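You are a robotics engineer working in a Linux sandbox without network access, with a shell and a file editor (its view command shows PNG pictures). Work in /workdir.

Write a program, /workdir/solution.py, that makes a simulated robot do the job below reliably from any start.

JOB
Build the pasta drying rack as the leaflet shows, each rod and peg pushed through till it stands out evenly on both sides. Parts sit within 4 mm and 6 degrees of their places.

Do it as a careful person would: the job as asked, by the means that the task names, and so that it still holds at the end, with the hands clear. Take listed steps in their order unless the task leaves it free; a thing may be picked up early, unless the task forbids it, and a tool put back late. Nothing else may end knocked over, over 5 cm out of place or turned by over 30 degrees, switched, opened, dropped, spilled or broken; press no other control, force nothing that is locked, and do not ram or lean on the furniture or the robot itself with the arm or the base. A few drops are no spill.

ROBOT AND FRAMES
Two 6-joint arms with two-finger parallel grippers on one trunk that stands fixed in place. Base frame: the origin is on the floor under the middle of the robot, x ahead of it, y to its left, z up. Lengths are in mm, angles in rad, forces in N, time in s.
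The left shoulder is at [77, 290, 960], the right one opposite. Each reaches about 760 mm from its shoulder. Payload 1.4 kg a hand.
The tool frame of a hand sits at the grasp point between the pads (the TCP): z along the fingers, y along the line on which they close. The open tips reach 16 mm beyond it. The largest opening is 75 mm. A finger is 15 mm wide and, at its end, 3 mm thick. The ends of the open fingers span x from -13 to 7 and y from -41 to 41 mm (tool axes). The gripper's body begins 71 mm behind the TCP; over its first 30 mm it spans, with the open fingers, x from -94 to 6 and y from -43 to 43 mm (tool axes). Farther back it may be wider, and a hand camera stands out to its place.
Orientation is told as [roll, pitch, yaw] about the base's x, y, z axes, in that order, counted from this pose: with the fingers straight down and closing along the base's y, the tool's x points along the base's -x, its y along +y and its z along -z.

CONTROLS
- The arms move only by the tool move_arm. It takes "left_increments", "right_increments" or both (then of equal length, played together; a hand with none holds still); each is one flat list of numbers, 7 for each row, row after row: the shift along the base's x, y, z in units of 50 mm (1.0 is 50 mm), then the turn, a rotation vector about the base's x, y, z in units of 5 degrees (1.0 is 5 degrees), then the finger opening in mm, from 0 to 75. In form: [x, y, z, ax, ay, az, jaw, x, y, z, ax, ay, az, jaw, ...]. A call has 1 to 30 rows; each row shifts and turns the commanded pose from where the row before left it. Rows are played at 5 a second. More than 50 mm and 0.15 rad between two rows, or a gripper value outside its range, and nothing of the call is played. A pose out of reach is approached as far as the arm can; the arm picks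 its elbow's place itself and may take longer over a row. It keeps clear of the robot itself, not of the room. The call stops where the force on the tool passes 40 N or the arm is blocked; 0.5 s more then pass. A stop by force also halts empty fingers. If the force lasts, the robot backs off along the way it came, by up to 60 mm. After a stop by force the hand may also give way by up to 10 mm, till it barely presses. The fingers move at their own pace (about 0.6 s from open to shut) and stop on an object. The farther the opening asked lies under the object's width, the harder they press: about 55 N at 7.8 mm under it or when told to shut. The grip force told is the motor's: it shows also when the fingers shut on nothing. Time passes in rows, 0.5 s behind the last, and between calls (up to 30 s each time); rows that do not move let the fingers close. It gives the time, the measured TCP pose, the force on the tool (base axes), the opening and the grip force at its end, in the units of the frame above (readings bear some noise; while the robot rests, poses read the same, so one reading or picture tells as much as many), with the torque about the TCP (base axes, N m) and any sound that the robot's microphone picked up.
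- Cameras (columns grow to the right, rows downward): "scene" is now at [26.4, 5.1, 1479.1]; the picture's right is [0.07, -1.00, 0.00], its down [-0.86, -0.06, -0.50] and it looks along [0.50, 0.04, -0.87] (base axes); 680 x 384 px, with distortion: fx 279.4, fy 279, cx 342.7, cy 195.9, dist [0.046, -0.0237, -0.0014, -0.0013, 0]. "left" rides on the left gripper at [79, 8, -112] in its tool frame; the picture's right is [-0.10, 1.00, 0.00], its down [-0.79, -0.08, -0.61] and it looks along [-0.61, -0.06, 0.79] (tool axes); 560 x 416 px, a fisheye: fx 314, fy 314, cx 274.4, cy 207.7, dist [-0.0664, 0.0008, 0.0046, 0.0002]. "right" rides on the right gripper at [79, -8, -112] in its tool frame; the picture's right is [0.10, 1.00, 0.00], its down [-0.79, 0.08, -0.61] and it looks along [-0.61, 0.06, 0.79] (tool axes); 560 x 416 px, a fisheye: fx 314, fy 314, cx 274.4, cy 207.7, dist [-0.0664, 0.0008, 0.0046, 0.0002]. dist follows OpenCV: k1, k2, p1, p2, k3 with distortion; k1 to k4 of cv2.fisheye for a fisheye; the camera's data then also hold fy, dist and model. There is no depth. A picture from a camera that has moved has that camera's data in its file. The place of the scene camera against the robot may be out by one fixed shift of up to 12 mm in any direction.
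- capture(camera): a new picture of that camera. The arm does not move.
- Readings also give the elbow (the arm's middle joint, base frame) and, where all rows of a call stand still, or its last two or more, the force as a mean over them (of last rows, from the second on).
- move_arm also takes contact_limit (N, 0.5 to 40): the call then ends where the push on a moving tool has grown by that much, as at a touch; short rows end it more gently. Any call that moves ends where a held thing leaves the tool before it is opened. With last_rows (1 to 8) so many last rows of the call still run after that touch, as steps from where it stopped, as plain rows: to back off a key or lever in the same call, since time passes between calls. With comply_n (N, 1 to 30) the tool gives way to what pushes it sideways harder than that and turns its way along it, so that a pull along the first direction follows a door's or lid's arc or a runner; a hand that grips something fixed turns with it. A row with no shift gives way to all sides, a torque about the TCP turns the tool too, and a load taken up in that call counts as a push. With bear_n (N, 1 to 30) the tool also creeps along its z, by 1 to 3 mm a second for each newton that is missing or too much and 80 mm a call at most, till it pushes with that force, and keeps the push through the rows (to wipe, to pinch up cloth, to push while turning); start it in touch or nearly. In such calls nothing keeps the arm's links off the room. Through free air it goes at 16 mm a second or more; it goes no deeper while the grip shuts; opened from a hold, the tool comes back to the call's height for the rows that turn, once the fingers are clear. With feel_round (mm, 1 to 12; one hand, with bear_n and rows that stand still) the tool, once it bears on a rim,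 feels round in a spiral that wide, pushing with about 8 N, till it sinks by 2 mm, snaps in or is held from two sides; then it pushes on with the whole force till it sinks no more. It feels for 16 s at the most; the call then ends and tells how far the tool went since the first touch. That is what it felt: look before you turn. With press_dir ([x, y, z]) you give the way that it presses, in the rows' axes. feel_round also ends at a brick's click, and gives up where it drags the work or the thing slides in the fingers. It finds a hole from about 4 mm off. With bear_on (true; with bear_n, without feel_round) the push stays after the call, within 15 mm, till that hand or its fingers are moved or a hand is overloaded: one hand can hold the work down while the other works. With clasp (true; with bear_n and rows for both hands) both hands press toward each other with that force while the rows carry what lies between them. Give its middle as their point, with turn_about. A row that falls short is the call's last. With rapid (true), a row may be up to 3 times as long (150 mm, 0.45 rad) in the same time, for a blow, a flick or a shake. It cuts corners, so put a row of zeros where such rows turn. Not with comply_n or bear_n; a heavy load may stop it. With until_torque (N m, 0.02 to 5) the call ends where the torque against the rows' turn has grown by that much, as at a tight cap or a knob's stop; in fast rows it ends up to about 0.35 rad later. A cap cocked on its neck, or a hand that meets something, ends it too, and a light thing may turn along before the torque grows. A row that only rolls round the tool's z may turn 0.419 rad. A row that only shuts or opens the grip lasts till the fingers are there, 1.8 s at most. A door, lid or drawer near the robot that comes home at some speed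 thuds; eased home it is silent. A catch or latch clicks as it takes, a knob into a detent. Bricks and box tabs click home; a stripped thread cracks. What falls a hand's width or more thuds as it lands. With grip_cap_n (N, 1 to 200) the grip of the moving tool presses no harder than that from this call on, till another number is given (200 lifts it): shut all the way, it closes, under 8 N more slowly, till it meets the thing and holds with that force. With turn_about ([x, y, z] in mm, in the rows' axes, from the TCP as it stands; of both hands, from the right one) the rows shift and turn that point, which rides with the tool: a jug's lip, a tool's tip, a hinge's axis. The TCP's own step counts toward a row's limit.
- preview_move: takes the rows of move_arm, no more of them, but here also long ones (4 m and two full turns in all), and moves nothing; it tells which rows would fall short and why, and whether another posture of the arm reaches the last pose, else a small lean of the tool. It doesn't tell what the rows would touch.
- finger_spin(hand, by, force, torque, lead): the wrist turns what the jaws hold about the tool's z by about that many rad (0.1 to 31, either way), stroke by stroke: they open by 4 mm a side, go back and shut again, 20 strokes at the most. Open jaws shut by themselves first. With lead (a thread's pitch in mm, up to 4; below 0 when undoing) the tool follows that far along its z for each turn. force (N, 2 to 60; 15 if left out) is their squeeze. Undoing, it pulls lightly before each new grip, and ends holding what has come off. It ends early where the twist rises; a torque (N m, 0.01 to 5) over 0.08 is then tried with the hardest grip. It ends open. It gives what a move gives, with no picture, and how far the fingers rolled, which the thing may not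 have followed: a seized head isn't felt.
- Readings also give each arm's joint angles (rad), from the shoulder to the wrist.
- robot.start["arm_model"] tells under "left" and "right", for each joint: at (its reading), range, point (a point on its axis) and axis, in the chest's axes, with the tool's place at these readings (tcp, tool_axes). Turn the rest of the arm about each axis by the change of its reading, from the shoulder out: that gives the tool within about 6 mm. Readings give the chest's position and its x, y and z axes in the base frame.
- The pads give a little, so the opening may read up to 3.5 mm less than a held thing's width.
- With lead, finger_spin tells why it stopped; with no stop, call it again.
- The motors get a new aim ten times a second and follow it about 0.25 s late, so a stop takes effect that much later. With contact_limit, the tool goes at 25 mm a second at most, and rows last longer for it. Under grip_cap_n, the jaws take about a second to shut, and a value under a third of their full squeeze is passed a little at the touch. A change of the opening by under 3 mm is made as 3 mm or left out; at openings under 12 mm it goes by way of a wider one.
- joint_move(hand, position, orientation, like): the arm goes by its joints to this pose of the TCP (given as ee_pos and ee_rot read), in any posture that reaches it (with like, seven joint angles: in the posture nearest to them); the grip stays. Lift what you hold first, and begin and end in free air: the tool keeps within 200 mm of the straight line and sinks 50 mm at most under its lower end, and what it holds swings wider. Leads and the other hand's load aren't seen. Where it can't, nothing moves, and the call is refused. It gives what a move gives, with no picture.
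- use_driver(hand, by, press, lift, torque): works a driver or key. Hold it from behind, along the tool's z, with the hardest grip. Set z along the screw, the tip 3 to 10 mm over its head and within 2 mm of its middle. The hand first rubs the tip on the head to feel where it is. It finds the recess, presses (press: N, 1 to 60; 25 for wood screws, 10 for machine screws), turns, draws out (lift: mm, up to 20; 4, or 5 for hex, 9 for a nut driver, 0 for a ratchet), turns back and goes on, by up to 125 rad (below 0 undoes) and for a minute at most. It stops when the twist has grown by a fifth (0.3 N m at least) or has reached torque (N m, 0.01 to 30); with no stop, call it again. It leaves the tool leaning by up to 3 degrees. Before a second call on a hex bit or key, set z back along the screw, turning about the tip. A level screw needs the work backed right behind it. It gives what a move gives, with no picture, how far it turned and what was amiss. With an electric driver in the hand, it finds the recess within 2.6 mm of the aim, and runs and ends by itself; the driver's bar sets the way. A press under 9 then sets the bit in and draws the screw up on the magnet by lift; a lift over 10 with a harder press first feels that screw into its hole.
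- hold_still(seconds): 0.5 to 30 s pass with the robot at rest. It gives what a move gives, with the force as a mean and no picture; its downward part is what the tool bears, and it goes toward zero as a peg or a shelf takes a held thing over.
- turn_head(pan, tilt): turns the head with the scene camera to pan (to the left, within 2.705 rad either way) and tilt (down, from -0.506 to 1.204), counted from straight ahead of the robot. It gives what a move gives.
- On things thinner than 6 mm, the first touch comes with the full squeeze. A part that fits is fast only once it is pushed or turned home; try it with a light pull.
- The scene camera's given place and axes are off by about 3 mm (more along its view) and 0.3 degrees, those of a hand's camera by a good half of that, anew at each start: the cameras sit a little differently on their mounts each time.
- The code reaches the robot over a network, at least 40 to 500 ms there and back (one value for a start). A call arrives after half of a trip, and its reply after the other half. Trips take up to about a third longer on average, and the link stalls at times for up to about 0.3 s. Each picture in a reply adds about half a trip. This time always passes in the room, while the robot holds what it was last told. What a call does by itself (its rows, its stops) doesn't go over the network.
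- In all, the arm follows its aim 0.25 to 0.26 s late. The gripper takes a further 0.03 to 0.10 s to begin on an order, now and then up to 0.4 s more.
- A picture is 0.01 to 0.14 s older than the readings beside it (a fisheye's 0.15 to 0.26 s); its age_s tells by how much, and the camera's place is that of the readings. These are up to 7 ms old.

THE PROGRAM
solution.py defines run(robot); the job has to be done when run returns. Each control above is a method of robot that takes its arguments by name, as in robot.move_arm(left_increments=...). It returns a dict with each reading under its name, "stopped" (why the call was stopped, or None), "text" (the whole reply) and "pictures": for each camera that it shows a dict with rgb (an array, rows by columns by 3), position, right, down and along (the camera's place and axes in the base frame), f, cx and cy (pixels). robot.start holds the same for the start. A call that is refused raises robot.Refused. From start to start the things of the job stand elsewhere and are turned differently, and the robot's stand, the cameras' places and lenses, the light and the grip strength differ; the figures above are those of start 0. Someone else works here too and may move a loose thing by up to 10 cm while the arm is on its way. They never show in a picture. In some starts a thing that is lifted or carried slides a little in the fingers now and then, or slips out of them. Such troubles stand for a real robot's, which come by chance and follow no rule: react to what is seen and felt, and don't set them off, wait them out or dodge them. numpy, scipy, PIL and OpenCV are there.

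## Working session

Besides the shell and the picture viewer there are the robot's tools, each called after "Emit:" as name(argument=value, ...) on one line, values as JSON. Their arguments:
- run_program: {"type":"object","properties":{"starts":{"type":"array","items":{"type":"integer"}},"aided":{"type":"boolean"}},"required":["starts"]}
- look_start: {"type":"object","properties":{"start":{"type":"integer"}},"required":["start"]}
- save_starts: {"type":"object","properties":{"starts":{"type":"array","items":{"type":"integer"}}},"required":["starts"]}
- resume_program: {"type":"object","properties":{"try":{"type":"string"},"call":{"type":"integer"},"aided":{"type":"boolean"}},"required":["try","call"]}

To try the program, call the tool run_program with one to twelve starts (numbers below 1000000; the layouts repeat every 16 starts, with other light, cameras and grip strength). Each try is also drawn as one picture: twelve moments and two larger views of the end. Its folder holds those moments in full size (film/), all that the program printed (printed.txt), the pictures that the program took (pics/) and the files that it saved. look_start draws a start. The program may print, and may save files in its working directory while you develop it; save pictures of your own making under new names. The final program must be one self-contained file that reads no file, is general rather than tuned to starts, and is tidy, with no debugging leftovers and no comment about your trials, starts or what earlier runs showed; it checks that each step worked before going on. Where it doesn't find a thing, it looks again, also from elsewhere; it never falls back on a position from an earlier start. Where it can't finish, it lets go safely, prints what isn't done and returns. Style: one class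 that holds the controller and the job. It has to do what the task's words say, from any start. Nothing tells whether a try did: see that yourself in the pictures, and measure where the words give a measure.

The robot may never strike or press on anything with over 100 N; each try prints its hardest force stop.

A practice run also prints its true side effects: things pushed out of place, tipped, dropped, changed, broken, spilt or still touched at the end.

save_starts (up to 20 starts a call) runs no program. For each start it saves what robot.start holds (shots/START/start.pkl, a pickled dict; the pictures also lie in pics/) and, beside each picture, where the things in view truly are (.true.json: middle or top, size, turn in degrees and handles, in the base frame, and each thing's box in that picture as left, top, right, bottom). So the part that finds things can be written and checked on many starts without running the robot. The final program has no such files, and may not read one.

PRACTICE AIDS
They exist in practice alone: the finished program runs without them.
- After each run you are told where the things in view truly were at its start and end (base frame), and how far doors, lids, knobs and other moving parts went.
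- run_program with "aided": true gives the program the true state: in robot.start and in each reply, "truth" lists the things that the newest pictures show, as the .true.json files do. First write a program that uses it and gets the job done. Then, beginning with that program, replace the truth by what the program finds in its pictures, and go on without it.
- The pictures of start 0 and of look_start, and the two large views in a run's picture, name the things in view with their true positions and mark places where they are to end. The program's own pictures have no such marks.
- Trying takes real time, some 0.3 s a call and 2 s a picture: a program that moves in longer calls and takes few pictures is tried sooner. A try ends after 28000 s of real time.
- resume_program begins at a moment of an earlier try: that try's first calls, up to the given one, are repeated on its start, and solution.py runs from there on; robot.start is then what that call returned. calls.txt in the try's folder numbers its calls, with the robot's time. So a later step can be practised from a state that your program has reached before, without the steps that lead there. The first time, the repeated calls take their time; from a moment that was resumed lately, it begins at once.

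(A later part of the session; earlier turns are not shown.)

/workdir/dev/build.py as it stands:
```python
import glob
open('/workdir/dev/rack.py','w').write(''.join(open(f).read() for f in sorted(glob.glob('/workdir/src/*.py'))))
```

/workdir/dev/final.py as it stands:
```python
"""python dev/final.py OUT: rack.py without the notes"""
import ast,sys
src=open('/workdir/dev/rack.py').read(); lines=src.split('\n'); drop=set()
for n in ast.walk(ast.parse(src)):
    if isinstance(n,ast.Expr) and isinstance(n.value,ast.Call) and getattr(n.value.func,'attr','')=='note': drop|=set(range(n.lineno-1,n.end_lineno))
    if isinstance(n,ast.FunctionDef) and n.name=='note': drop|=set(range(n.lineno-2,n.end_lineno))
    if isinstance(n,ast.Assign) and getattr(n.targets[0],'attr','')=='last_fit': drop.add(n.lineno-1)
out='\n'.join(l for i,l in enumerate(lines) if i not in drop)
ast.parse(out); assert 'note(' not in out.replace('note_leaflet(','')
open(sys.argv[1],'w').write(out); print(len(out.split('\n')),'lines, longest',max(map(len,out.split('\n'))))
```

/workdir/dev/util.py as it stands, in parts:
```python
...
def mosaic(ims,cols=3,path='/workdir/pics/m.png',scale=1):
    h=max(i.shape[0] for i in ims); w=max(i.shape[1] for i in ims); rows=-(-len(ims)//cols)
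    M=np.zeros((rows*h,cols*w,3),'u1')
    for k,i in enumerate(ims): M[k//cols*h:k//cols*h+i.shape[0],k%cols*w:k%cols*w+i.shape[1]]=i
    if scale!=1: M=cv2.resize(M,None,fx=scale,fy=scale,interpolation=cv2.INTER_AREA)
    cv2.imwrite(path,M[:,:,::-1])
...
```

```bash
cd /workdir; cp dev/final_060.py solution.py; cat runs/065_start217/log.txt | cut -c1-110 | grep -v "see left\|see right\|slide" | head -48
```

```text
[668] tip rod 2 [ 1.19  9.92 -1.44] [-0.39 -0.26 -0.4 ] [1.17 1.06 0.7 ]
before rod 2 9.924524985434374
[672] tip rod 2 [-0.31 11.79 -0.2 ] [ 2.14 -0.86 -2.3 ] [0.36 1.13 0.27]
[672] drive 105.05660626092421 0.0 138.20984543875932 [1.04 0.02 3.5 ]
[674] tip rod 2 [  4.93 -19.59  -0.55] [-0.51 -0.7  -0.99] [1.9  1.43 1.93]
after -19.592473591957713 [0. 0. 0. 0. 0. 0.]
[674] tip rod 2 [  4.92 -19.59  -0.61] [-0.51  0.   -0.98] [1.9  1.43 1.93]
[679] tip rod 2 [  5.23 -20.16  12.87] [ 2.99 -0.03 -0.76] [1.99 2.13 0.99]
[684] swivel rod 2 12 [  0.1  186.01] [  0.41 195.04]
[684] sight ['rod 2', 'beam'] ['rod 2'] [1.18 1.65 5.61]
[686] swivel rod 2 21 [  0.2  179.81] [  0.59 190.41]
[686] sight ['rod 2', 'beam'] ['rod 2'] [1.17 1.65 5.61]
[688] swivel rod 2 19 [  0.15 174.04] [  0.54 193.4 ]
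[688] sight ['rod 2', 'beam'] ['rod 2'] [1.17 1.65 5.61]
Trouble: the rod 2 cannot be seen in the expected place.
[688] tip rod 2 [ -6.11 -28.71   7.05] [ 1.26 -0.    1.45] [1.17 1.65 5.61]
[693] tip rod 2 [  0.85 -37.18  10.62] [ 1.84 -0.01  0.78] [4.36 0.96 3.55]
[698] swivel rod 2 13 [  0.16 209.72] [  0.38 211.6 ]
[698] sight ['rod 2', 'beam'] ['rod 2'] [1.29 1.68 5.42]
[700] swivel rod 2 27 [  0.11 217.35] [  0.59 228.36]
[700] sight ['rod 2', 'beam'] ['rod 2'] [1.29 1.68 5.42]
[702] swivel rod 2 24 [  0.1  162.41] [  0.66 171.89]
[702] sight ['rod 2', 'beam'] ['rod 2'] [1.28 1.67 5.42]
Trouble: the rod 2 cannot be seen in the expected place.
[702] tip rod 2 [ -5.95 -26.92   5.61] [0.69 0.   1.17] [1.28 1.67 5.42]
[718] spots rod 0 [np.float64(0.7)]
[720] hints []
[721] tip rod 3 [ -18.52 -158.56 -183.61] [ 0.3   0.   -0.78] [0.81 0.71 0.57]
[727] grasp rod 3 25 [-1.51  1.22 -1.03]
[728] grasp rod 3 0 [-0.59  0.8   0.73]
[729] closed rod 3 10.3
[735] sight ['rod 3', 'beam'] [] [0.37 0.46 0.24]
[738] tip rod 3 [ 0.22 -5.78  0.06] [-0.24 -0.01  0.02] [0.29 0.35 0.17]
[741] tip rod 3 [-0.49  0.73 -1.82] [ 0.09  0.05 -0.25] [0.24 0.37 0.15]
[744] tip rod 3 [-0.99 -0.03  0.37] [ 0.79  0.07 -0.46] [0.25 0.32 0.16]
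[747] tip rod 3 [0.65 6.52 0.15] [ 1.04 -0.4  -0.55] [0.28 0.44 0.19]
[751] tip rod 3 [ 0.14 41.53 -0.32] [-0.96 -0.28  0.32] [0.26 0.43 0.19]
[751] drive 107.6064591165967 0.0 108.47284619463743 [ 0.27 -0.14 -1.06]
[754] tip rod 3 [-0.3  70.44 -0.54] [-0.76 -0.17  0.44] [0.28 0.38 0.25]
[754] drive 81.35463464597807 0.6064709546285115 79.56492973725827 [ 0.27 -0.26 -1.68]
[757] tip rod 3 [-0.15 97.46 -1.18] [-0.86  0.12  0.31] [0.29 0.3  0.3 ]
[757] drive 53.04328649150551 -0.6463224814753473 52.53618728933158 [ 0.29 -0.41 -2.1 ]
[760] tip rod 3 [ -0.37 123.83  -1.75] [-1.01 -0.09  0.16] [0.3  0.28 0.28]
[760] drive 26.26809364466579 -1.0012919229971002 26.17167169831653 [ 0.67 -0.55 -2.24]
[763] tip rod 3 [ -0.77 149.11  -1.73] [-0.71 -0.29  0.46] [0.3  0.23 0.35]
[763] drive 0.0 -1.068787285441582 0.8948328562417203 [ 0.52 -0.65 -2.05]
[763] tip rod 3 [ -0.77 149.11  -1.73] [-0.71 -0.29  0.46] [0.3  0.23 0.35]
[765] tip rod 3 [ -0.78 149.11  -1.73] [-0.71  0.    0.46] [0.3  0.23 0.35]
```

```bash
cd /workdir/dev; ls ../runs/065_start217/ov | tr '\n' ' ' | cut -c1-330; echo; python - <<'EOF'
import glob,cv2,os
from util import mosaic
d='/workdir/runs/065_start217'
F=[f for f in sorted(glob.glob(d+'/ov/*')) if int(os.path.basename(f)[:3]) in (671,677,679,686,693,702)]
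ims=[cv2.resize(cv2.imread(f)[:,:,::-1],None,fx=.8,fy=.8,interpolation=cv2.INTER_AREA) for f in F]
S=sorted(glob.glob(d+'/pics/*_scene.png')); print([os.path.basename(f) for f in F+S])
ims+=[cv2.imread(f)[30:362,120:568,::-1] for f in S[-3:-1]]
mosaic(ims,4)
EOF
```

```text
668_right.jpg 671_left.jpg 672_right.jpg 676_left.jpg 681_right.jpg 684_left.jpg 686_left.jpg 688_left.jpg 691_left.jpg 695_right.jpg 698_left.jpg 700_left.jpg 702_left.jpg 705_left.jpg 720_left.jpg 724_right.jpg 727_right.jpg 732_right.jpg 735_left.jpg 737_left.jpg 738_right.jpg 740_left.jpg 741_right.jpg 743_left.jpg 744_right

['671_left.jpg', '686_left.jpg', '702_left.jpg', '774_scene.png', '782_scene.png', '836_scene.png']
```

View /workdir/pics/m.png

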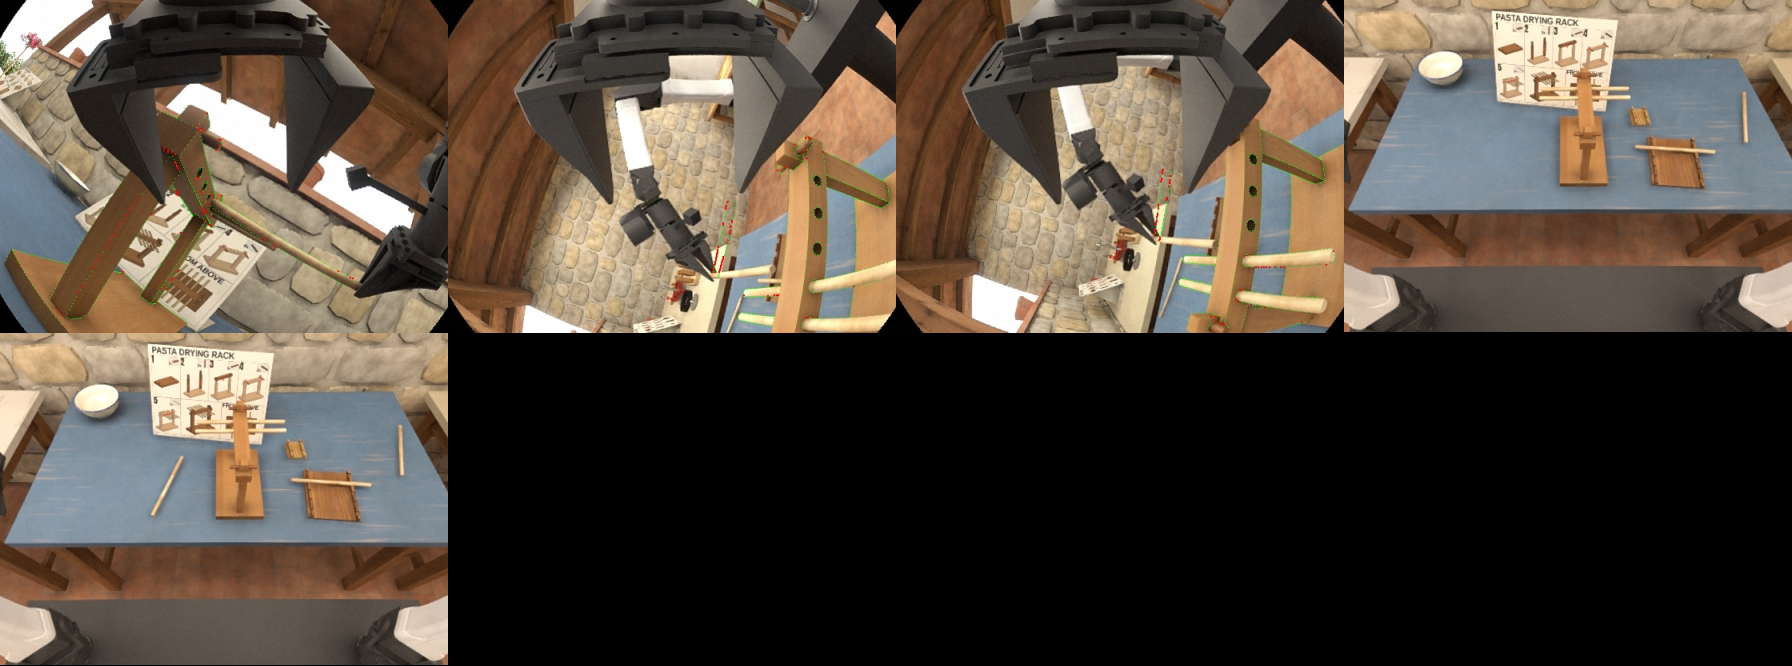

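```bash
cd /workdir/dev; python build.py; python final.py /workdir/dev/final_066.py; cp final_066.py /workdir/solution.py; cd /workdir; grep -n "open(\|pickle\|json\|truth\|note(" solution.py; python - <<'EOF'
import ast,builtins
src=open('/workdir/solution.py').read(); t=ast.parse(src)
used={n.id for n in ast.walk(t) if isinstance(n,ast.Name) and isinstance(n.ctx,ast.Load)}|{n.attr for n in ast.walk(t) if isinstance(n,ast.Attribute)}
defs={n.name for n in ast.walk(t) if isinstance(n,(ast.FunctionDef,ast.ClassDef))}|{a.asname or a.name for n in ast.walk(t) if isinstance(n,(ast.Import,ast.ImportFrom)) for a in n.names}
stores={n.id for n in ast.walk(t) if isinstance(n,ast.Name) and isinstance(n.ctx,ast.Store)}|{a.arg for a in ast.walk(t) if isinstance(a,ast.arg)}|{n.name for n in ast.walk(t) if isinstance(n,ast.ExceptHandler)}
print('unused',[d for d in defs|stores if d and d not in used]); print('undefined',[n.id for n in ast.walk(t) if isinstance(n,ast.Name) and n.id not in defs|stores and not hasattr(builtins,n.id)])
EOF
```

```text
2029 lines, longest 137
unused ['_']
undefined []
```

Emit:
run_program(starts=[332,333,334,335,336,337,338,339,340,341,342,343])

```text
start 332: the program ran to its end; ended at 1121 s after 548 calls; force stops 0; side effects: none; picture: runs/066_start332/film.png
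truly, at the start (base frame, mm): rack base middle [444.0, -52.0, 751.0], turned 108.0 degrees; top beam middle [424.0, 123.0, 754.0], turned -93.0 degrees; upright middle [488.0, 208.0, 751.0], turned -7.0 degrees; locking peg middle [546.0, -302.0, 761.0], turned -66.0 degrees; upright middle [413.0, 321.0, 751.0], turned 19.0 degrees; locking peg middle [582.0, -286.0, 761.0], turned -66.0 degrees; drying rod middle [312.0, -333.0, 762.0], turned -105.0 degrees; drying rod middle [349.0, -343.0, 762.0], turned -105.0 degrees; drying rod middle [386.0, -353.0, 762.0], turned -105.0 degrees; drying rod middle [422.0, -362.0, 762.0], turned -105.0 degrees; drying rod middle [459.0, -372.0, 762.0], turned -105.0 degrees; rod rest middle [386.0, -353.0, 751.0], turned -105.0 degrees
truly, at the end (base frame, mm): rack base middle [444.0, -52.0, 751.0], turned 107.0 degrees; top beam middle [444.0, -51.0, 946.0], turned -73.0 degrees; upright middle [337.0, -85.0, 864.0], turned -73.0 degrees; locking peg middle [550.0, -18.0, 966.0], turned 107.0 degrees; upright middle [551.0, -18.0, 864.0], turned -73.0 degrees; locking peg middle [337.0, -87.0, 966.0], turned 108.0 degrees; drying rod middle [516.0, -29.0, 945.0], turned -73.0 degrees; drying rod middle [481.0, -41.0, 945.0], turned -73.0 degrees; drying rod middle [444.0, -52.0, 945.0], turned -73.0 degrees; drying rod middle [409.0, -64.0, 945.0], turned -73.0 degrees; drying rod middle [371.0, -74.0, 945.0], turned -73.0 degrees; rod rest middle [386.0, -353.0, 751.0], turned -105.0 degrees; peg rest middle [565.0, -294.0, 750.0], turned -66.0 degrees
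The rack is built.

start 333: the program ran to its end; ended at 1273 s after 614 calls; force stops 0; side effects: none; picture: runs/066_start333/film.png
truly, at the start (base frame, mm): rack base middle [582.0, -12.0, 751.0], turned 88.0 degrees; top beam middle [599.0, 158.0, 754.0], turned -76.0 degrees; upright middle [549.0, 269.0, 751.0], turned 1.0 degrees; locking peg middle [656.0, -194.0, 761.0], turned -89.0 degrees; upright middle [538.0, 353.0, 751.0], turned -3.0 degrees; locking peg middle [696.0, -193.0, 761.0], turned -89.0 degrees; drying rod middle [402.0, -238.0, 762.0], turned -98.0 degrees; drying rod middle [440.0, -243.0, 762.0], turned -98.0 degrees; drying rod middle [477.0, -248.0, 762.0], turned -98.0 degrees; drying rod middle [515.0, -254.0, 762.0], turned -98.0 degrees; drying rod middle [553.0, -259.0, 762.0], turned -98.0 degrees; rod rest middle [477.0, -248.0, 751.0], turned -98.0 degrees
truly, at the end (base frame, mm): rack base middle [581.0, -12.0, 751.0], turned 88.0 degrees; top beam middle [582.0, -12.0, 946.0], turned -92.0 degrees; upright middle [470.0, -9.0, 864.0], turned -92.0 degrees; locking peg middle [693.0, -16.0, 966.0], turned -92.0 degrees; upright middle [694.0, -15.0, 864.0], turned -92.0 degrees; locking peg middle [470.0, -8.0, 966.0], turned -92.0 degrees; drying rod middle [657.0, -15.0, 945.0], turned -92.0 degrees; drying rod middle [619.0, -13.0, 945.0], turned -92.0 degrees; drying rod middle [582.0, -12.0, 945.0], turned -92.0 degrees; drying rod middle [544.0, -9.0, 945.0], turned -92.0 degrees; drying rod middle [505.0, -10.0, 945.0], turned -92.0 degrees; rod rest middle [477.0, -248.0, 751.0], turned -98.0 degrees
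The rack is built.

start 334: the program ran to its end; ended at 1404 s after 697 calls; force stops 0; side effects: none; picture: runs/066_start334/film.png
truly, at the start (base frame, mm): rack base middle [428.0, 59.0, 751.0], turned 86.0 degrees; top beam middle [447.0, 182.0, 754.0], turned 89.0 degrees; upright middle [426.0, 304.0, 751.0], turned -23.0 degrees; locking peg middle [554.0, -97.0, 761.0], turned -71.0 degrees; upright middle [495.0, 460.0, 751.0], turned 0.0 degrees; locking peg middle [592.0, -84.0, 761.0], turned -71.0 degrees; drying rod middle [326.0, -218.0, 762.0], turned -91.0 degrees; drying rod middle [364.0, -219.0, 762.0], turned -91.0 degrees; drying rod middle [402.0, -219.0, 762.0], turned -91.0 degrees; drying rod middle [440.0, -219.0, 762.0], turned -91.0 degrees; drying rod middle [478.0, -220.0, 762.0], turned -91.0 degrees; rod rest middle [402.0, -219.0, 751.0], turned -91.0 degrees; peg rest middle [573.0, -91.0, 750.0], turned -71.0 degrees
truly, at the end (base frame, mm): rack base middle [428.0, 59.0, 751.0], turned 86.0 degrees; top beam middle [429.0, 59.0, 946.0], turned 86.0 degrees; upright middle [540.0, 52.0, 864.0], turned -94.0 degrees; locking peg middle [540.0, 50.0, 966.0], turned -92.0 degrees; upright middle [317.0, 67.0, 864.0], turned -94.0 degrees; locking peg middle [316.0, 66.0, 966.0], turned -94.0 degrees; drying rod middle [505.0, 54.0, 945.0], turned -94.0 degrees; drying rod middle [391.0, 60.0, 945.0], turned -94.0 degrees; drying rod middle [467.0, 56.0, 945.0], turned -94.0 degrees; drying rod middle [429.0, 61.0, 945.0], turned -94.0 degrees; drying rod middle [353.0, 64.0, 945.0], turned -94.0 degrees; rod rest middle [402.0, -218.0, 751.0], turned -91.0 degrees
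Trouble: the right arm was stopped on its way (stopped in row 5 (right hand): the held thing left the tool; the commanded pose is now the measured one).
Trouble: the rod 2 slipped out of the fingers.
The rack is built.

start 335: the program ran to its end; ended at 1321 s after 661 calls; force stops 0; side effects: none; picture: runs/066_start335/film.png
truly, at the start (base frame, mm): rack base middle [546.0, 90.0, 751.0], turned -94.0 degrees; top beam middle [504.0, 240.0, 754.0], turned -79.0 degrees; upright middle [500.0, 329.0, 751.0], turned -3.0 degrees; locking peg middle [633.0, -61.0, 761.0], turned -92.0 degrees; upright middle [510.0, 476.0, 751.0], turned -2.0 degrees; locking peg middle [673.0, -62.0, 761.0], turned -92.0 degrees; drying rod middle [382.0, -212.0, 762.0], turned -83.0 degrees; drying rod middle [420.0, -207.0, 762.0], turned -83.0 degrees; drying rod middle [457.0, -202.0, 762.0], turned -83.0 degrees; drying rod middle [495.0, -197.0, 762.0], turned -83.0 degrees; drying rod middle [533.0, -193.0, 762.0], turned -83.0 degrees; rod rest middle [457.0, -202.0, 751.0], turned -83.0 degrees; peg rest middle [653.0, -62.0, 750.0], turned -92.0 degrees
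truly, at the end (base frame, mm): rack base middle [546.0, 90.0, 751.0], turned -94.0 degrees; top beam middle [546.0, 90.0, 946.0], turned -94.0 degrees; upright middle [658.0, 83.0, 864.0], turned -94.0 degrees; locking peg middle [658.0, 83.0, 966.0], turned -92.0 degrees; upright middle [434.0, 97.0, 864.0], turned -94.0 degrees; locking peg middle [435.0, 95.0, 966.0], turned -93.0 degrees; drying rod middle [623.0, 84.0, 945.0], turned -93.0 degrees; drying rod middle [584.0, 89.0, 945.0], turned -94.0 degrees; drying rod middle [546.0, 91.0, 945.0], turned -94.0 degrees; drying rod middle [509.0, 94.0, 945.0], turned -94.0 degrees; drying rod middle [471.0, 95.0, 945.0], turned -93.0 degrees; rod rest middle [457.0, -202.0, 751.0], turned -83.0 degrees
Trouble: cannot see how far the peg 0 has gone in.
The rack is built.

start 336: the program ran to its end; ended at 1218 s after 641 calls; force stops 0; side effects: none; picture: runs/066_start336/film.png
truly, at the start (base frame, mm): rack base middle [559.0, 46.0, 751.0], turned -95.0 degrees; top beam middle [587.0, 208.0, 754.0], turned -92.0 degrees; upright middle [537.0, 305.0, 751.0], turned 6.0 degrees; locking peg middle [613.0, -128.0, 761.0], turned -89.0 degrees; upright middle [534.0, 408.0, 751.0], turned 20.0 degrees; locking peg middle [653.0, -128.0, 761.0], turned -89.0 degrees; drying rod middle [356.0, -257.0, 762.0], turned -93.0 degrees; drying rod middle [394.0, -259.0, 762.0], turned -93.0 degrees; drying rod middle [432.0, -261.0, 762.0], turned -93.0 degrees; drying rod middle [470.0, -263.0, 762.0], turned -93.0 degrees; drying rod middle [508.0, -265.0, 762.0], turned -93.0 degrees; rod rest middle [432.0, -261.0, 751.0], turned -93.0 degrees; peg rest middle [633.0, -128.0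, 750.0], turned -89.0 degrees
truly, at the end (base frame, mm): rack base middle [559.0, 46.0, 751.0], turned -95.0 degrees; top beam middle [559.0, 47.0, 946.0], turned -95.0 degrees; upright middle [447.0, 56.0, 864.0], turned -95.0 degrees; locking peg middle [670.0, 37.0, 966.0], turned -94.0 degrees; upright middle [671.0, 38.0, 864.0], turned -95.0 degrees; locking peg middle [447.0, 56.0, 966.0], turned -94.0 degrees; drying rod middle [635.0, 41.0, 945.0], turned -94.0 degrees; drying rod middle [597.0, 44.0, 945.0], turned -95.0 degrees; drying rod middle [559.0, 48.0, 945.0], turned -94.0 degrees; drying rod middle [522.0, 50.0, 946.0], turned -95.0 degrees; drying rod middle [484.0, 51.0, 945.0], turned -95.0 degrees; rod rest middle [432.0, -261.0, 751.0], turned -93.0 degrees
The rack is built.

start 337: the program ran to its end; ended at 1465 s after 699 calls; force stops 0; side effects: none; picture: runs/066_start337/film.png
truly, at the start (base frame, mm): rack base middle [517.0, -121.0, 751.0], turned -104.0 degrees; top beam middle [450.0, 41.0, 754.0], turned 92.0 degrees; upright middle [502.0, 140.0, 751.0], turned 10.0 degrees; locking peg middle [619.0, -314.0, 761.0], turned -89.0 degrees; upright middle [507.0, 271.0, 751.0], turned -16.0 degrees; locking peg middle [659.0, -313.0, 761.0], turned -89.0 degrees; drying rod middle [334.0, -431.0, 762.0], turned -80.0 degrees; drying rod middle [372.0, -424.0, 762.0], turned -80.0 degrees; drying rod middle [409.0, -417.0, 762.0], turned -80.0 degrees; drying rod middle [447.0, -411.0, 762.0], turned -80.0 degrees; drying rod middle [484.0, -404.0, 762.0], turned -80.0 degrees; rod rest middle [409.0, -417.0, 751.0], turned -80.0 degrees
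truly, at the end (base frame, mm): rack base middle [523.0, -113.0, 751.0], turned -100.0 degrees; top beam middle [523.0, -113.0, 946.0], turned 80.0 degrees; upright middle [633.0, -132.0, 864.0], turned -100.0 degrees; locking peg middle [633.0, -132.0, 966.0], turned -100.0 degrees; upright middle [413.0, -94.0, 864.0], turned -100.0 degrees; locking peg middle [413.0, -93.0, 966.0], turned -100.0 degrees; drying rod middle [597.0, -125.0, 945.0], turned -100.0 degrees; drying rod middle [560.0, -121.0, 945.0], turned -100.0 degrees; drying rod middle [523.0, -111.0, 945.0], turned 80.0 degrees; drying rod middle [485.0, -105.0, 945.0], turned 80.0 degrees; drying rod middle [448.0, -100.0, 945.0], turned 80.0 degrees; rod rest middle [409.0, -417.0, 751.0], turned -80.0 degrees
Trouble: the beam slipped out of the fingers.
Trouble: the rod 0 shoves the rack.
The rack is built.

start 338: the program ran to its end; ended at 1251 s after 528 calls; force stops 0; side effects: none; picture: runs/066_start338/film.png
truly, at the start (base frame, mm): rack base middle [409.0, -81.0, 751.0], turned 94.0 degrees; top beam middle [435.0, 73.0, 754.0], turned -93.0 degrees; upright middle [387.0, 165.0, 751.0], turned 6.0 degrees; locking peg middle [527.0, -302.0, 761.0], turned -86.0 degrees; upright middle [376.0, 271.0, 751.0], turned 8.0 degrees; locking peg middle [567.0, -300.0, 761.0], turned -86.0 degrees; drying rod middle [282.0, -412.0, 762.0], turned -89.0 degrees; drying rod middle [320.0, -411.0, 762.0], turned -89.0 degrees; drying rod middle [358.0, -411.0, 762.0], turned -89.0 degrees; drying rod middle [396.0, -410.0, 762.0], turned -89.0 degrees; drying rod middle [434.0, -409.0, 762.0], turned -89.0 degrees; rod rest middle [358.0, -411.0, 751.0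], turned -89.0 degrees; peg rest middle [547.0, -301.0, 750.0], turned -86.0 degrees
truly, at the end (base frame, mm): rack base middle [409.0, -81.0, 751.0], turned 94.0 degrees; top beam middle [409.0, -81.0, 946.0], turned -86.0 degrees; upright middle [297.0, -89.0, 864.0], turned -86.0 degrees; locking peg middle [521.0, -71.0, 966.0], turned -86.0 degrees; upright middle [521.0, -73.0, 864.0], turned -86.0 degrees; locking peg middle [298.0, -88.0, 966.0], turned -86.0 degrees; drying rod middle [485.0, -75.0, 945.0], turned -86.0 degrees; drying rod middle [447.0, -77.0, 945.0], turned -86.0 degrees; drying rod middle [410.0, -80.0, 945.0], turned -86.0 degrees; drying rod middle [371.0, -84.0, 945.0], turned -86.0 degrees; drying rod middle [333.0, -85.0, 945.0], turned -86.0 degrees; rod rest middle [358.0, -411.0, 751.0], turned -89.0 degrees; peg rest middle [550.0, -300.0, 750.0], turned -88.0 degrees
The rack is built.

start 339: the program ran to its end; ended at 1151 s after 558 calls; force stops 0; side effects: none; picture: runs/066_start339/film.png
truly, at the start (base frame, mm): rack base middle [421.0, 91.0, 751.0], turned -113.0 degrees; top beam middle [381.0, 265.0, 754.0], turned -91.0 degrees; upright middle [466.0, 364.0, 751.0], turned 3.0 degrees; locking peg middle [533.0, -134.0, 761.0], turned -93.0 degrees; upright middle [455.0, 431.0, 751.0], turned 4.0 degrees; locking peg middle [573.0, -137.0, 761.0], turned -93.0 degrees; drying rod middle [279.0, -211.0, 762.0], turned -99.0 degrees; drying rod middle [316.0, -217.0, 762.0], turned -99.0 degrees; drying rod middle [354.0, -223.0, 762.0], turned -99.0 degrees; drying rod middle [391.0, -229.0, 762.0], turned -99.0 degrees; drying rod middle [429.0, -236.0, 762.0], turned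 -99.0 degrees; rod rest middle [354.0, -223.0, 751.0], turned -99.0 degrees; leaflet middle [771.0, 193.0, 873.0], turned -81.0 degrees
truly, at the end (base frame, mm): rack base middle [421.0, 91.0, 751.0], turned -113.0 degrees; top beam middle [422.0, 91.0, 946.0], turned -113.0 degrees; upright middle [318.0, 134.0, 864.0], turned -113.0 degrees; locking peg middle [525.0, 49.0, 966.0], turned -111.0 degrees; upright middle [525.0, 48.0, 864.0], turned -113.0 degrees; locking peg middle [318.0, 134.0, 966.0], turned -113.0 degrees; drying rod middle [492.0, 62.0, 945.0], turned -112.0 degrees; drying rod middle [457.0, 77.0, 945.0], turned -113.0 degrees; drying rod middle [422.0, 91.0, 945.0], turned -113.0 degrees; drying rod middle [387.0, 106.0, 945.0], turned -113.0 degrees; drying rod middle [352.0, 121.0, 945.0], turned -113.0 degrees; rod rest middle [353.0, -223.0, 751.0], turned -99.0 degrees
The rack is built.

start 340: the program ran to its end; ended at 1090 s after 560 calls; force stops 0; side effects: none; picture: runs/066_start340/film.png
truly, at the start (base frame, mm): rack base middle [479.0, 59.0, 751.0], turned -78.0 degrees; top beam middle [591.0, 211.0, 754.0], turned -96.0 degrees; upright middle [563.0, 310.0, 751.0], turned -4.0 degrees; locking peg middle [638.0, -107.0, 761.0], turned -87.0 degrees; upright middle [455.0, 428.0, 751.0], turned -1.0 degrees; locking peg middle [678.0, -105.0, 761.0], turned -87.0 degrees; drying rod middle [387.0, -254.0, 762.0], turned -98.0 degrees; drying rod middle [424.0, -259.0, 762.0], turned -98.0 degrees; drying rod middle [462.0, -265.0, 762.0], turned -98.0 degrees; drying rod middle [499.0, -270.0, 762.0], turned -98.0 degrees; drying rod middle [537.0, -275.0, 762.0], turned -98.0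 degrees; rod rest middle [462.0, -265.0, 751.0], turned -98.0 degrees
truly, at the end (base frame, mm): rack base middle [479.0, 59.0, 751.0], turned -78.0 degrees; top beam middle [479.0, 59.0, 946.0], turned -78.0 degrees; upright middle [369.0, 35.0, 864.0], turned 102.0 degrees; locking peg middle [588.0, 82.0, 966.0], turned -78.0 degrees; upright middle [588.0, 82.0, 864.0], turned -78.0 degrees; locking peg middle [370.0, 34.0, 966.0], turned -78.0 degrees; drying rod middle [553.0, 74.0, 945.0], turned -78.0 degrees; drying rod middle [517.0, 66.0, 945.0], turned -78.0 degrees; drying rod middle [480.0, 58.0, 945.0], turned -78.0 degrees; drying rod middle [441.0, 50.0, 945.0], turned -78.0 degrees; drying rod middle [404.0, 43.0, 945.0], turned -78.0 degrees; rod rest middle [461.0, -264.0, 751.0], turned -98.0 degrees
The rack is built.

start 341: the program ran to its end; ended at 1350 s after 580 calls; force stops 0; side effects: none; picture: runs/066_start341/film.png
truly, at the start (base frame, mm): rack base middle [450.0, -25.0, 751.0], turned -70.0 degrees; top beam middle [357.0, 165.0, 754.0], turned -94.0 degrees; upright middle [381.0, 241.0, 751.0], turned 2.0 degrees; locking peg middle [545.0, -218.0, 761.0], turned -96.0 degrees; upright middle [400.0, 306.0, 751.0], turned 4.0 degrees; locking peg middle [585.0, -222.0, 761.0], turned -96.0 degrees; drying rod middle [301.0, -338.0, 762.0], turned -90.0 degrees; drying rod middle [339.0, -338.0, 762.0], turned -90.0 degrees; drying rod middle [377.0, -338.0, 762.0], turned -90.0 degrees; drying rod middle [415.0, -338.0, 762.0], turned -90.0 degrees; drying rod middle [453.0, -337.0, 762.0], turned -90.0 degrees; rod rest middle [377.0, -338.0, 751.0], turned -90.0 degrees; peg rest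 middle [565.0, -220.0, 750.0], turned -96.0 degrees; leaflet middle [744.0, 51.0, 873.0], turned -85.0 degrees
truly, at the end (base frame, mm): rack base middle [450.0, -26.0, 751.0], turned -70.0 degrees; top beam middle [450.0, -26.0, 946.0], turned -70.0 degrees; upright middle [556.0, 13.0, 864.0], turned -70.0 degrees; locking peg middle [556.0, 13.0, 966.0], turned -70.0 degrees; upright middle [345.0, -64.0, 864.0], turned -70.0 degrees; locking peg middle [345.0, -64.0, 966.0], turned -70.0 degrees; drying rod middle [521.0, 0.0, 945.0], turned -71.0 degrees; drying rod middle [485.0, -13.0, 945.0], turned -70.0 degrees; drying rod middle [449.0, -24.0, 945.0], turned -70.0 degrees; drying rod middle [414.0, -37.0, 945.0], turned -70.0 degrees; drying rod middle [379.0, -52.0, 945.0], turned -70.0 degrees; rod rest middle [377.0, -338.0, 751.0], turned -90.0 degrees
The rack is built.

start 342: the program ran to its end; ended at 1654 s after 728 calls; force stops 0; side effects: none; picture: runs/066_start342/film.png
truly, at the start (base frame, mm): rack base middle [557.0, -41.0, 751.0], turned 104.0 degrees; top beam middle [509.0, 122.0, 754.0], turned -81.0 degrees; upright middle [528.0, 214.0, 751.0], turned 5.0 degrees; locking peg middle [639.0, -253.0, 761.0], turned -97.0 degrees; upright middle [544.0, 313.0, 751.0], turned -11.0 degrees; locking peg middle [678.0, -257.0, 761.0], turned -97.0 degrees; drying rod middle [416.0, -336.0, 762.0], turned -92.0 degrees; drying rod middle [454.0, -337.0, 762.0], turned -92.0 degrees; drying rod middle [492.0, -339.0, 762.0], turned -92.0 degrees; drying rod middle [529.0, -340.0, 762.0], turned -92.0 degrees; drying rod middle [567.0, -341.0, 762.0], turned -92.0 degrees; rod rest middle [492.0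, -339.0, 751.0], turned -92.0 degrees
truly, at the end (base frame, mm): rack base middle [542.0, -29.0, 751.0], turned 94.0 degrees; top beam middle [543.0, -29.0, 946.0], turned 95.0 degrees; upright middle [654.0, -20.0, 864.0], turned -85.0 degrees; locking peg middle [654.0, -21.0, 966.0], turned -86.0 degrees; upright middle [431.0, -38.0, 864.0], turned -85.0 degrees; locking peg middle [431.0, -39.0, 966.0], turned -85.0 degrees; drying rod middle [618.0, -23.0, 945.0], turned -85.0 degrees; drying rod middle [505.0, -32.0, 945.0], turned -86.0 degrees; drying rod middle [580.0, -26.0, 945.0], turned -85.0 degrees; drying rod middle [542.0, -29.0, 945.0], turned 95.0 degrees; drying rod middle [467.0, -33.0, 945.0], turned -85.0 degrees; rod rest middle [525.0, -336.0, 751.0], turned -89.0 degrees
Trouble: the beam cannot be seen in the expected place.
Trouble: the rod 4 slipped out of the fingers.
Trouble: the rod 4 cannot be reached.
Trouble: the rod 2 shoves the rack.
The rack is built.

start 343: the program ran to its end; ended at 1312 s after 608 calls; force stops 0; side effects: none; picture: runs/066_start343/film.png
truly, at the start (base frame, mm): rack base middle [507.0, -36.0, 751.0], turned 77.0 degrees; top beam middle [448.0, 150.0, 754.0], turned -98.0 degrees; upright middle [388.0, 225.0, 751.0], turned 2.0 degrees; locking peg middle [603.0, -208.0, 761.0], turned -127.0 degrees; upright middle [448.0, 381.0, 751.0], turned 36.0 degrees; locking peg middle [635.0, -233.0, 761.0], turned -127.0 degrees; drying rod middle [329.0, -322.0, 762.0], turned -77.0 degrees; drying rod middle [366.0, -314.0, 762.0], turned -77.0 degrees; drying rod middle [403.0, -305.0, 762.0], turned -77.0 degrees; drying rod middle [440.0, -297.0, 762.0],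 turned -77.0 degrees; drying rod middle [477.0, -288.0, 762.0], turned -77.0 degrees; rod rest middle [403.0, -305.0, 751.0], turned -77.0 degrees
truly, at the end (base frame, mm): rack base middle [510.0, -36.0, 751.0], turned 78.0 degrees; top beam middle [510.0, -36.0, 946.0], turned -102.0 degrees; upright middle [620.0, -59.0, 864.0], turned -101.0 degrees; locking peg middle [620.0, -58.0, 966.0], turned -102.0 degrees; upright middle [401.0, -13.0, 864.0], turned -101.0 degrees; locking peg middle [401.0, -13.0, 966.0], turned -102.0 degrees; drying rod middle [585.0, -50.0, 945.0], turned -102.0 degrees; drying rod middle [547.0, -43.0, 945.0], turned -102.0 degrees; drying rod middle [510.0, -36.0, 945.0], turned -102.0 degrees; drying rod middle [473.0, -28.0, 945.0], turned 78.0 degrees; drying rod middle [435.0, -20.0, 945.0], turned -101.0 degrees; rod rest middle [402.0, -305.0, 751.0], turned -78.0 degrees
The rack is built.
```

```bash
cd /workdir; cmp solution.py dev/final_066.py && echo same; wc -l solution.py; grep -n "open(\|pickle\|truth\|np.load\|imread" solution.py | head; cd dev; cat chk2.py; python chk2.py <<EOF
332|444 -52 107|444 -51 -73|337 -85 -73|551 -18 -73|550 -18 107|337 -87 108|516 -29 -73|481 -41 -73|444 -52 -73|409 -64 -73|371 -74 -73
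333|581 -12 88|582 -12 -92|470 -9 -92|694 -15 -92|693 -16 -92|470 -8 -92|657 -15 -92|619 -13 -92|582 -12 -92|544 -9 -92|505 -10 -92
334|428 59 86|429 59 86|540 52 -94|317 67 -94|540 50 -92|316 66 -94|505 54 -94|391 60 -94|467 56 -94|429 61 -94|353 64 -94
335|546 90 -94|546 90 -94|658 83 -94|434 97 -94|658 83 -92|435 95 -93|623 84 -93|584 89 -94|546 91 -94|509 94 -94|471 95 -93
336|559 46 -95|559 47 -95|447 56 -95|671 38 -95|670 37 -94|447 56 -94|635 41 -94|597 44 -95|559 48 -94|522 50 -95|484 51 -95
337|523 -113 -100|523 -113 80|633 -132 -100|413 -94 -100|633 -132 -100|413 -93 -100|597 -125 -100|560 -121 -100|523 -111 80|485 -105 80|448 -100 80
338|409 -81 94|409 -81 -86|297 -89 -86|521 -73 -86|521 -71 -86|298 -88 -86|485 -75 -86|447 -77 -86|410 -80 -86|371 -84 -86|333 -85 -86
339|421 91 -113|422 91 -113|318 134 -113|525 48 -113|525 49 -111|318 134 -113|492 62 -112|457 77 -113|422 91 -113|387 106 -113|352 121 -113
340|479 59 -78|479 59 -78|369 35 102|588 82 -78|588 82 -78|370 34 -78|553 74 -78|517 66 -78|480 58 -78|441 50 -78|404 43 -78
341|450 -26 -70|450 -26 -70|556 13 -70|345 -64 -70|556 13 -70|345 -64 -70|521 0 -71|485 -13 -70|449 -24 -70|414 -37 -70|379 -52 -70
342|542 -29 94|543 -29 95|654 -20 -85|431 -38 -85|654 -21 -86|431 -39 -85|618 -23 -85|505 -32 -86|580 -26 -85|542 -29 95|467 -33 -85
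343|510 -36 78|510 -36 -102|620 -59 -101|401 -13 -101|620 -58 -102|401 -13 -102|585 -50 -102|547 -43 -102|510 -36 -102|473 -28 78|435 -20 -101
EOF
```

```text
same
2028 solution.py
"""lines: start | base x y yaw | beam | up | up | peg | peg | 5 rods (x y yaw each)"""
import sys,numpy as np
for l in sys.stdin:
    if not l.strip(): continue
    f=l.split('|'); v=[np.array(x.split(),float) for x in f[1:]]; b=v[0]; a=np.radians(b[2]); R=np.array([[np.cos(a),np.sin(a)],[-np.sin(a),np.cos(a)]])
    out=[]
    for k,p in enumerate(v[1:]):
        q=R@(p[:2]-b[:2]); places=[0] if k==0 else [-112,112] if k<5 else [-76,-38,0,38,76]
        along=min(q[1]-np.array(places),key=abs); out.append((np.hypot(along,q[0]),abs((p[2]-b[2]+90)%180-90)))
    out=np.array(out); print(f[0],'worst mm: frame %.1f pegs %.1f rods %.1f; worst deg %.0f'%(out[:3,0].max(),out[3:5,0].max(),out[5:,0].max(),out[:,1].max()))
332 worst mm: frame 1.3 pegs 2.3 rods 1.6; worst deg 1
333 worst mm: frame 1.4 pegs 0.9 rods 1.9; worst deg 0
334 worst mm: frame 1.0 pegs 1.2 rods 2.2; worst deg 2
335 worst mm: frame 0.9 pegs 2.9 rods 1.7; worst deg 2
336 worst mm: frame 1.8 pegs 1.0 rods 2.0; worst deg 1
337 worst mm: frame 0.5 pegs 0.6 rods 2.0; worst deg 0
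338 worst mm: frame 0.3 pegs 2.2 rods 1.4; worst deg 0
339 worst mm: frame 1.2 pegs 2.0 rods 1.3; worst deg 2
340 worst mm: frame 0.8 pegs 1.8 rods 1.4; worst deg 0
341 worst mm: frame 1.0 pegs 1.0 rods 2.2; worst deg 1
342 worst mm: frame 1.4 pegs 2.3 rods 1.5; worst deg 1
343 worst mm: frame 0.6 pegs 1.4 rods 1.9; worst deg 1
```

```bash
cd /workdir; ls -d */ | head -30; ls -d */*066* 2>/dev/null | head -20; find . -maxdepth 3 -path '*066*' | head -40
```

```text
dev/
pics/
runs/
shots/
src/
src_027/
src_036/
src_042/
src_050/
src_057/
src_058/
src_060/
start0/
dev/final_066.py
runs/066_start332
runs/066_start333
runs/066_start334
runs/066_start335
runs/066_start336
runs/066_start337
runs/066_start338
runs/066_start339
runs/066_start340
runs/066_start341
runs/066_start342
runs/066_start343
./dev/final_066.py
./runs/066_start337
./runs/066_start337/film
./runs/066_start337/calls.txt
./runs/066_start337/solution.py
./runs/066_start337/printed.txt
./runs/066_start337/pics
./runs/066_start337/film.png
./runs/066_start335
./runs/066_start335/film
./runs/066_start335/calls.txt
./runs/066_start335/solution.py
./runs/066_start335/printed.txt
./runs/066_start335/pics
./runs/066_start335/film.png
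./runs/066_start332
./runs/066_start332/film
./runs/066_start332/calls.txt
./runs/066_start332/solution.py
./runs/066_start332/printed.txt
./runs/066_start332/pics
./runs/066_start332/film.png
./runs/066_start333
./runs/066_start333/film
./runs/066_start333/calls.txt
./runs/066_start333/solution.py
./runs/066_start333/printed.txt
./runs/066_start333/pics
./runs/066_start333/film.png
./runs/066_start342
./runs/066_start342/film
./runs/066_start342/calls.txt
./runs/066_start342/solution.py
./runs/066_start342/printed.txt
./runs/066_start342/pics
./runs/066_start342/film.png
./runs/066_start336
./runs/066_start336/film
./runs/066_start336/calls.txt
./runs/066_start336/solution.py
```

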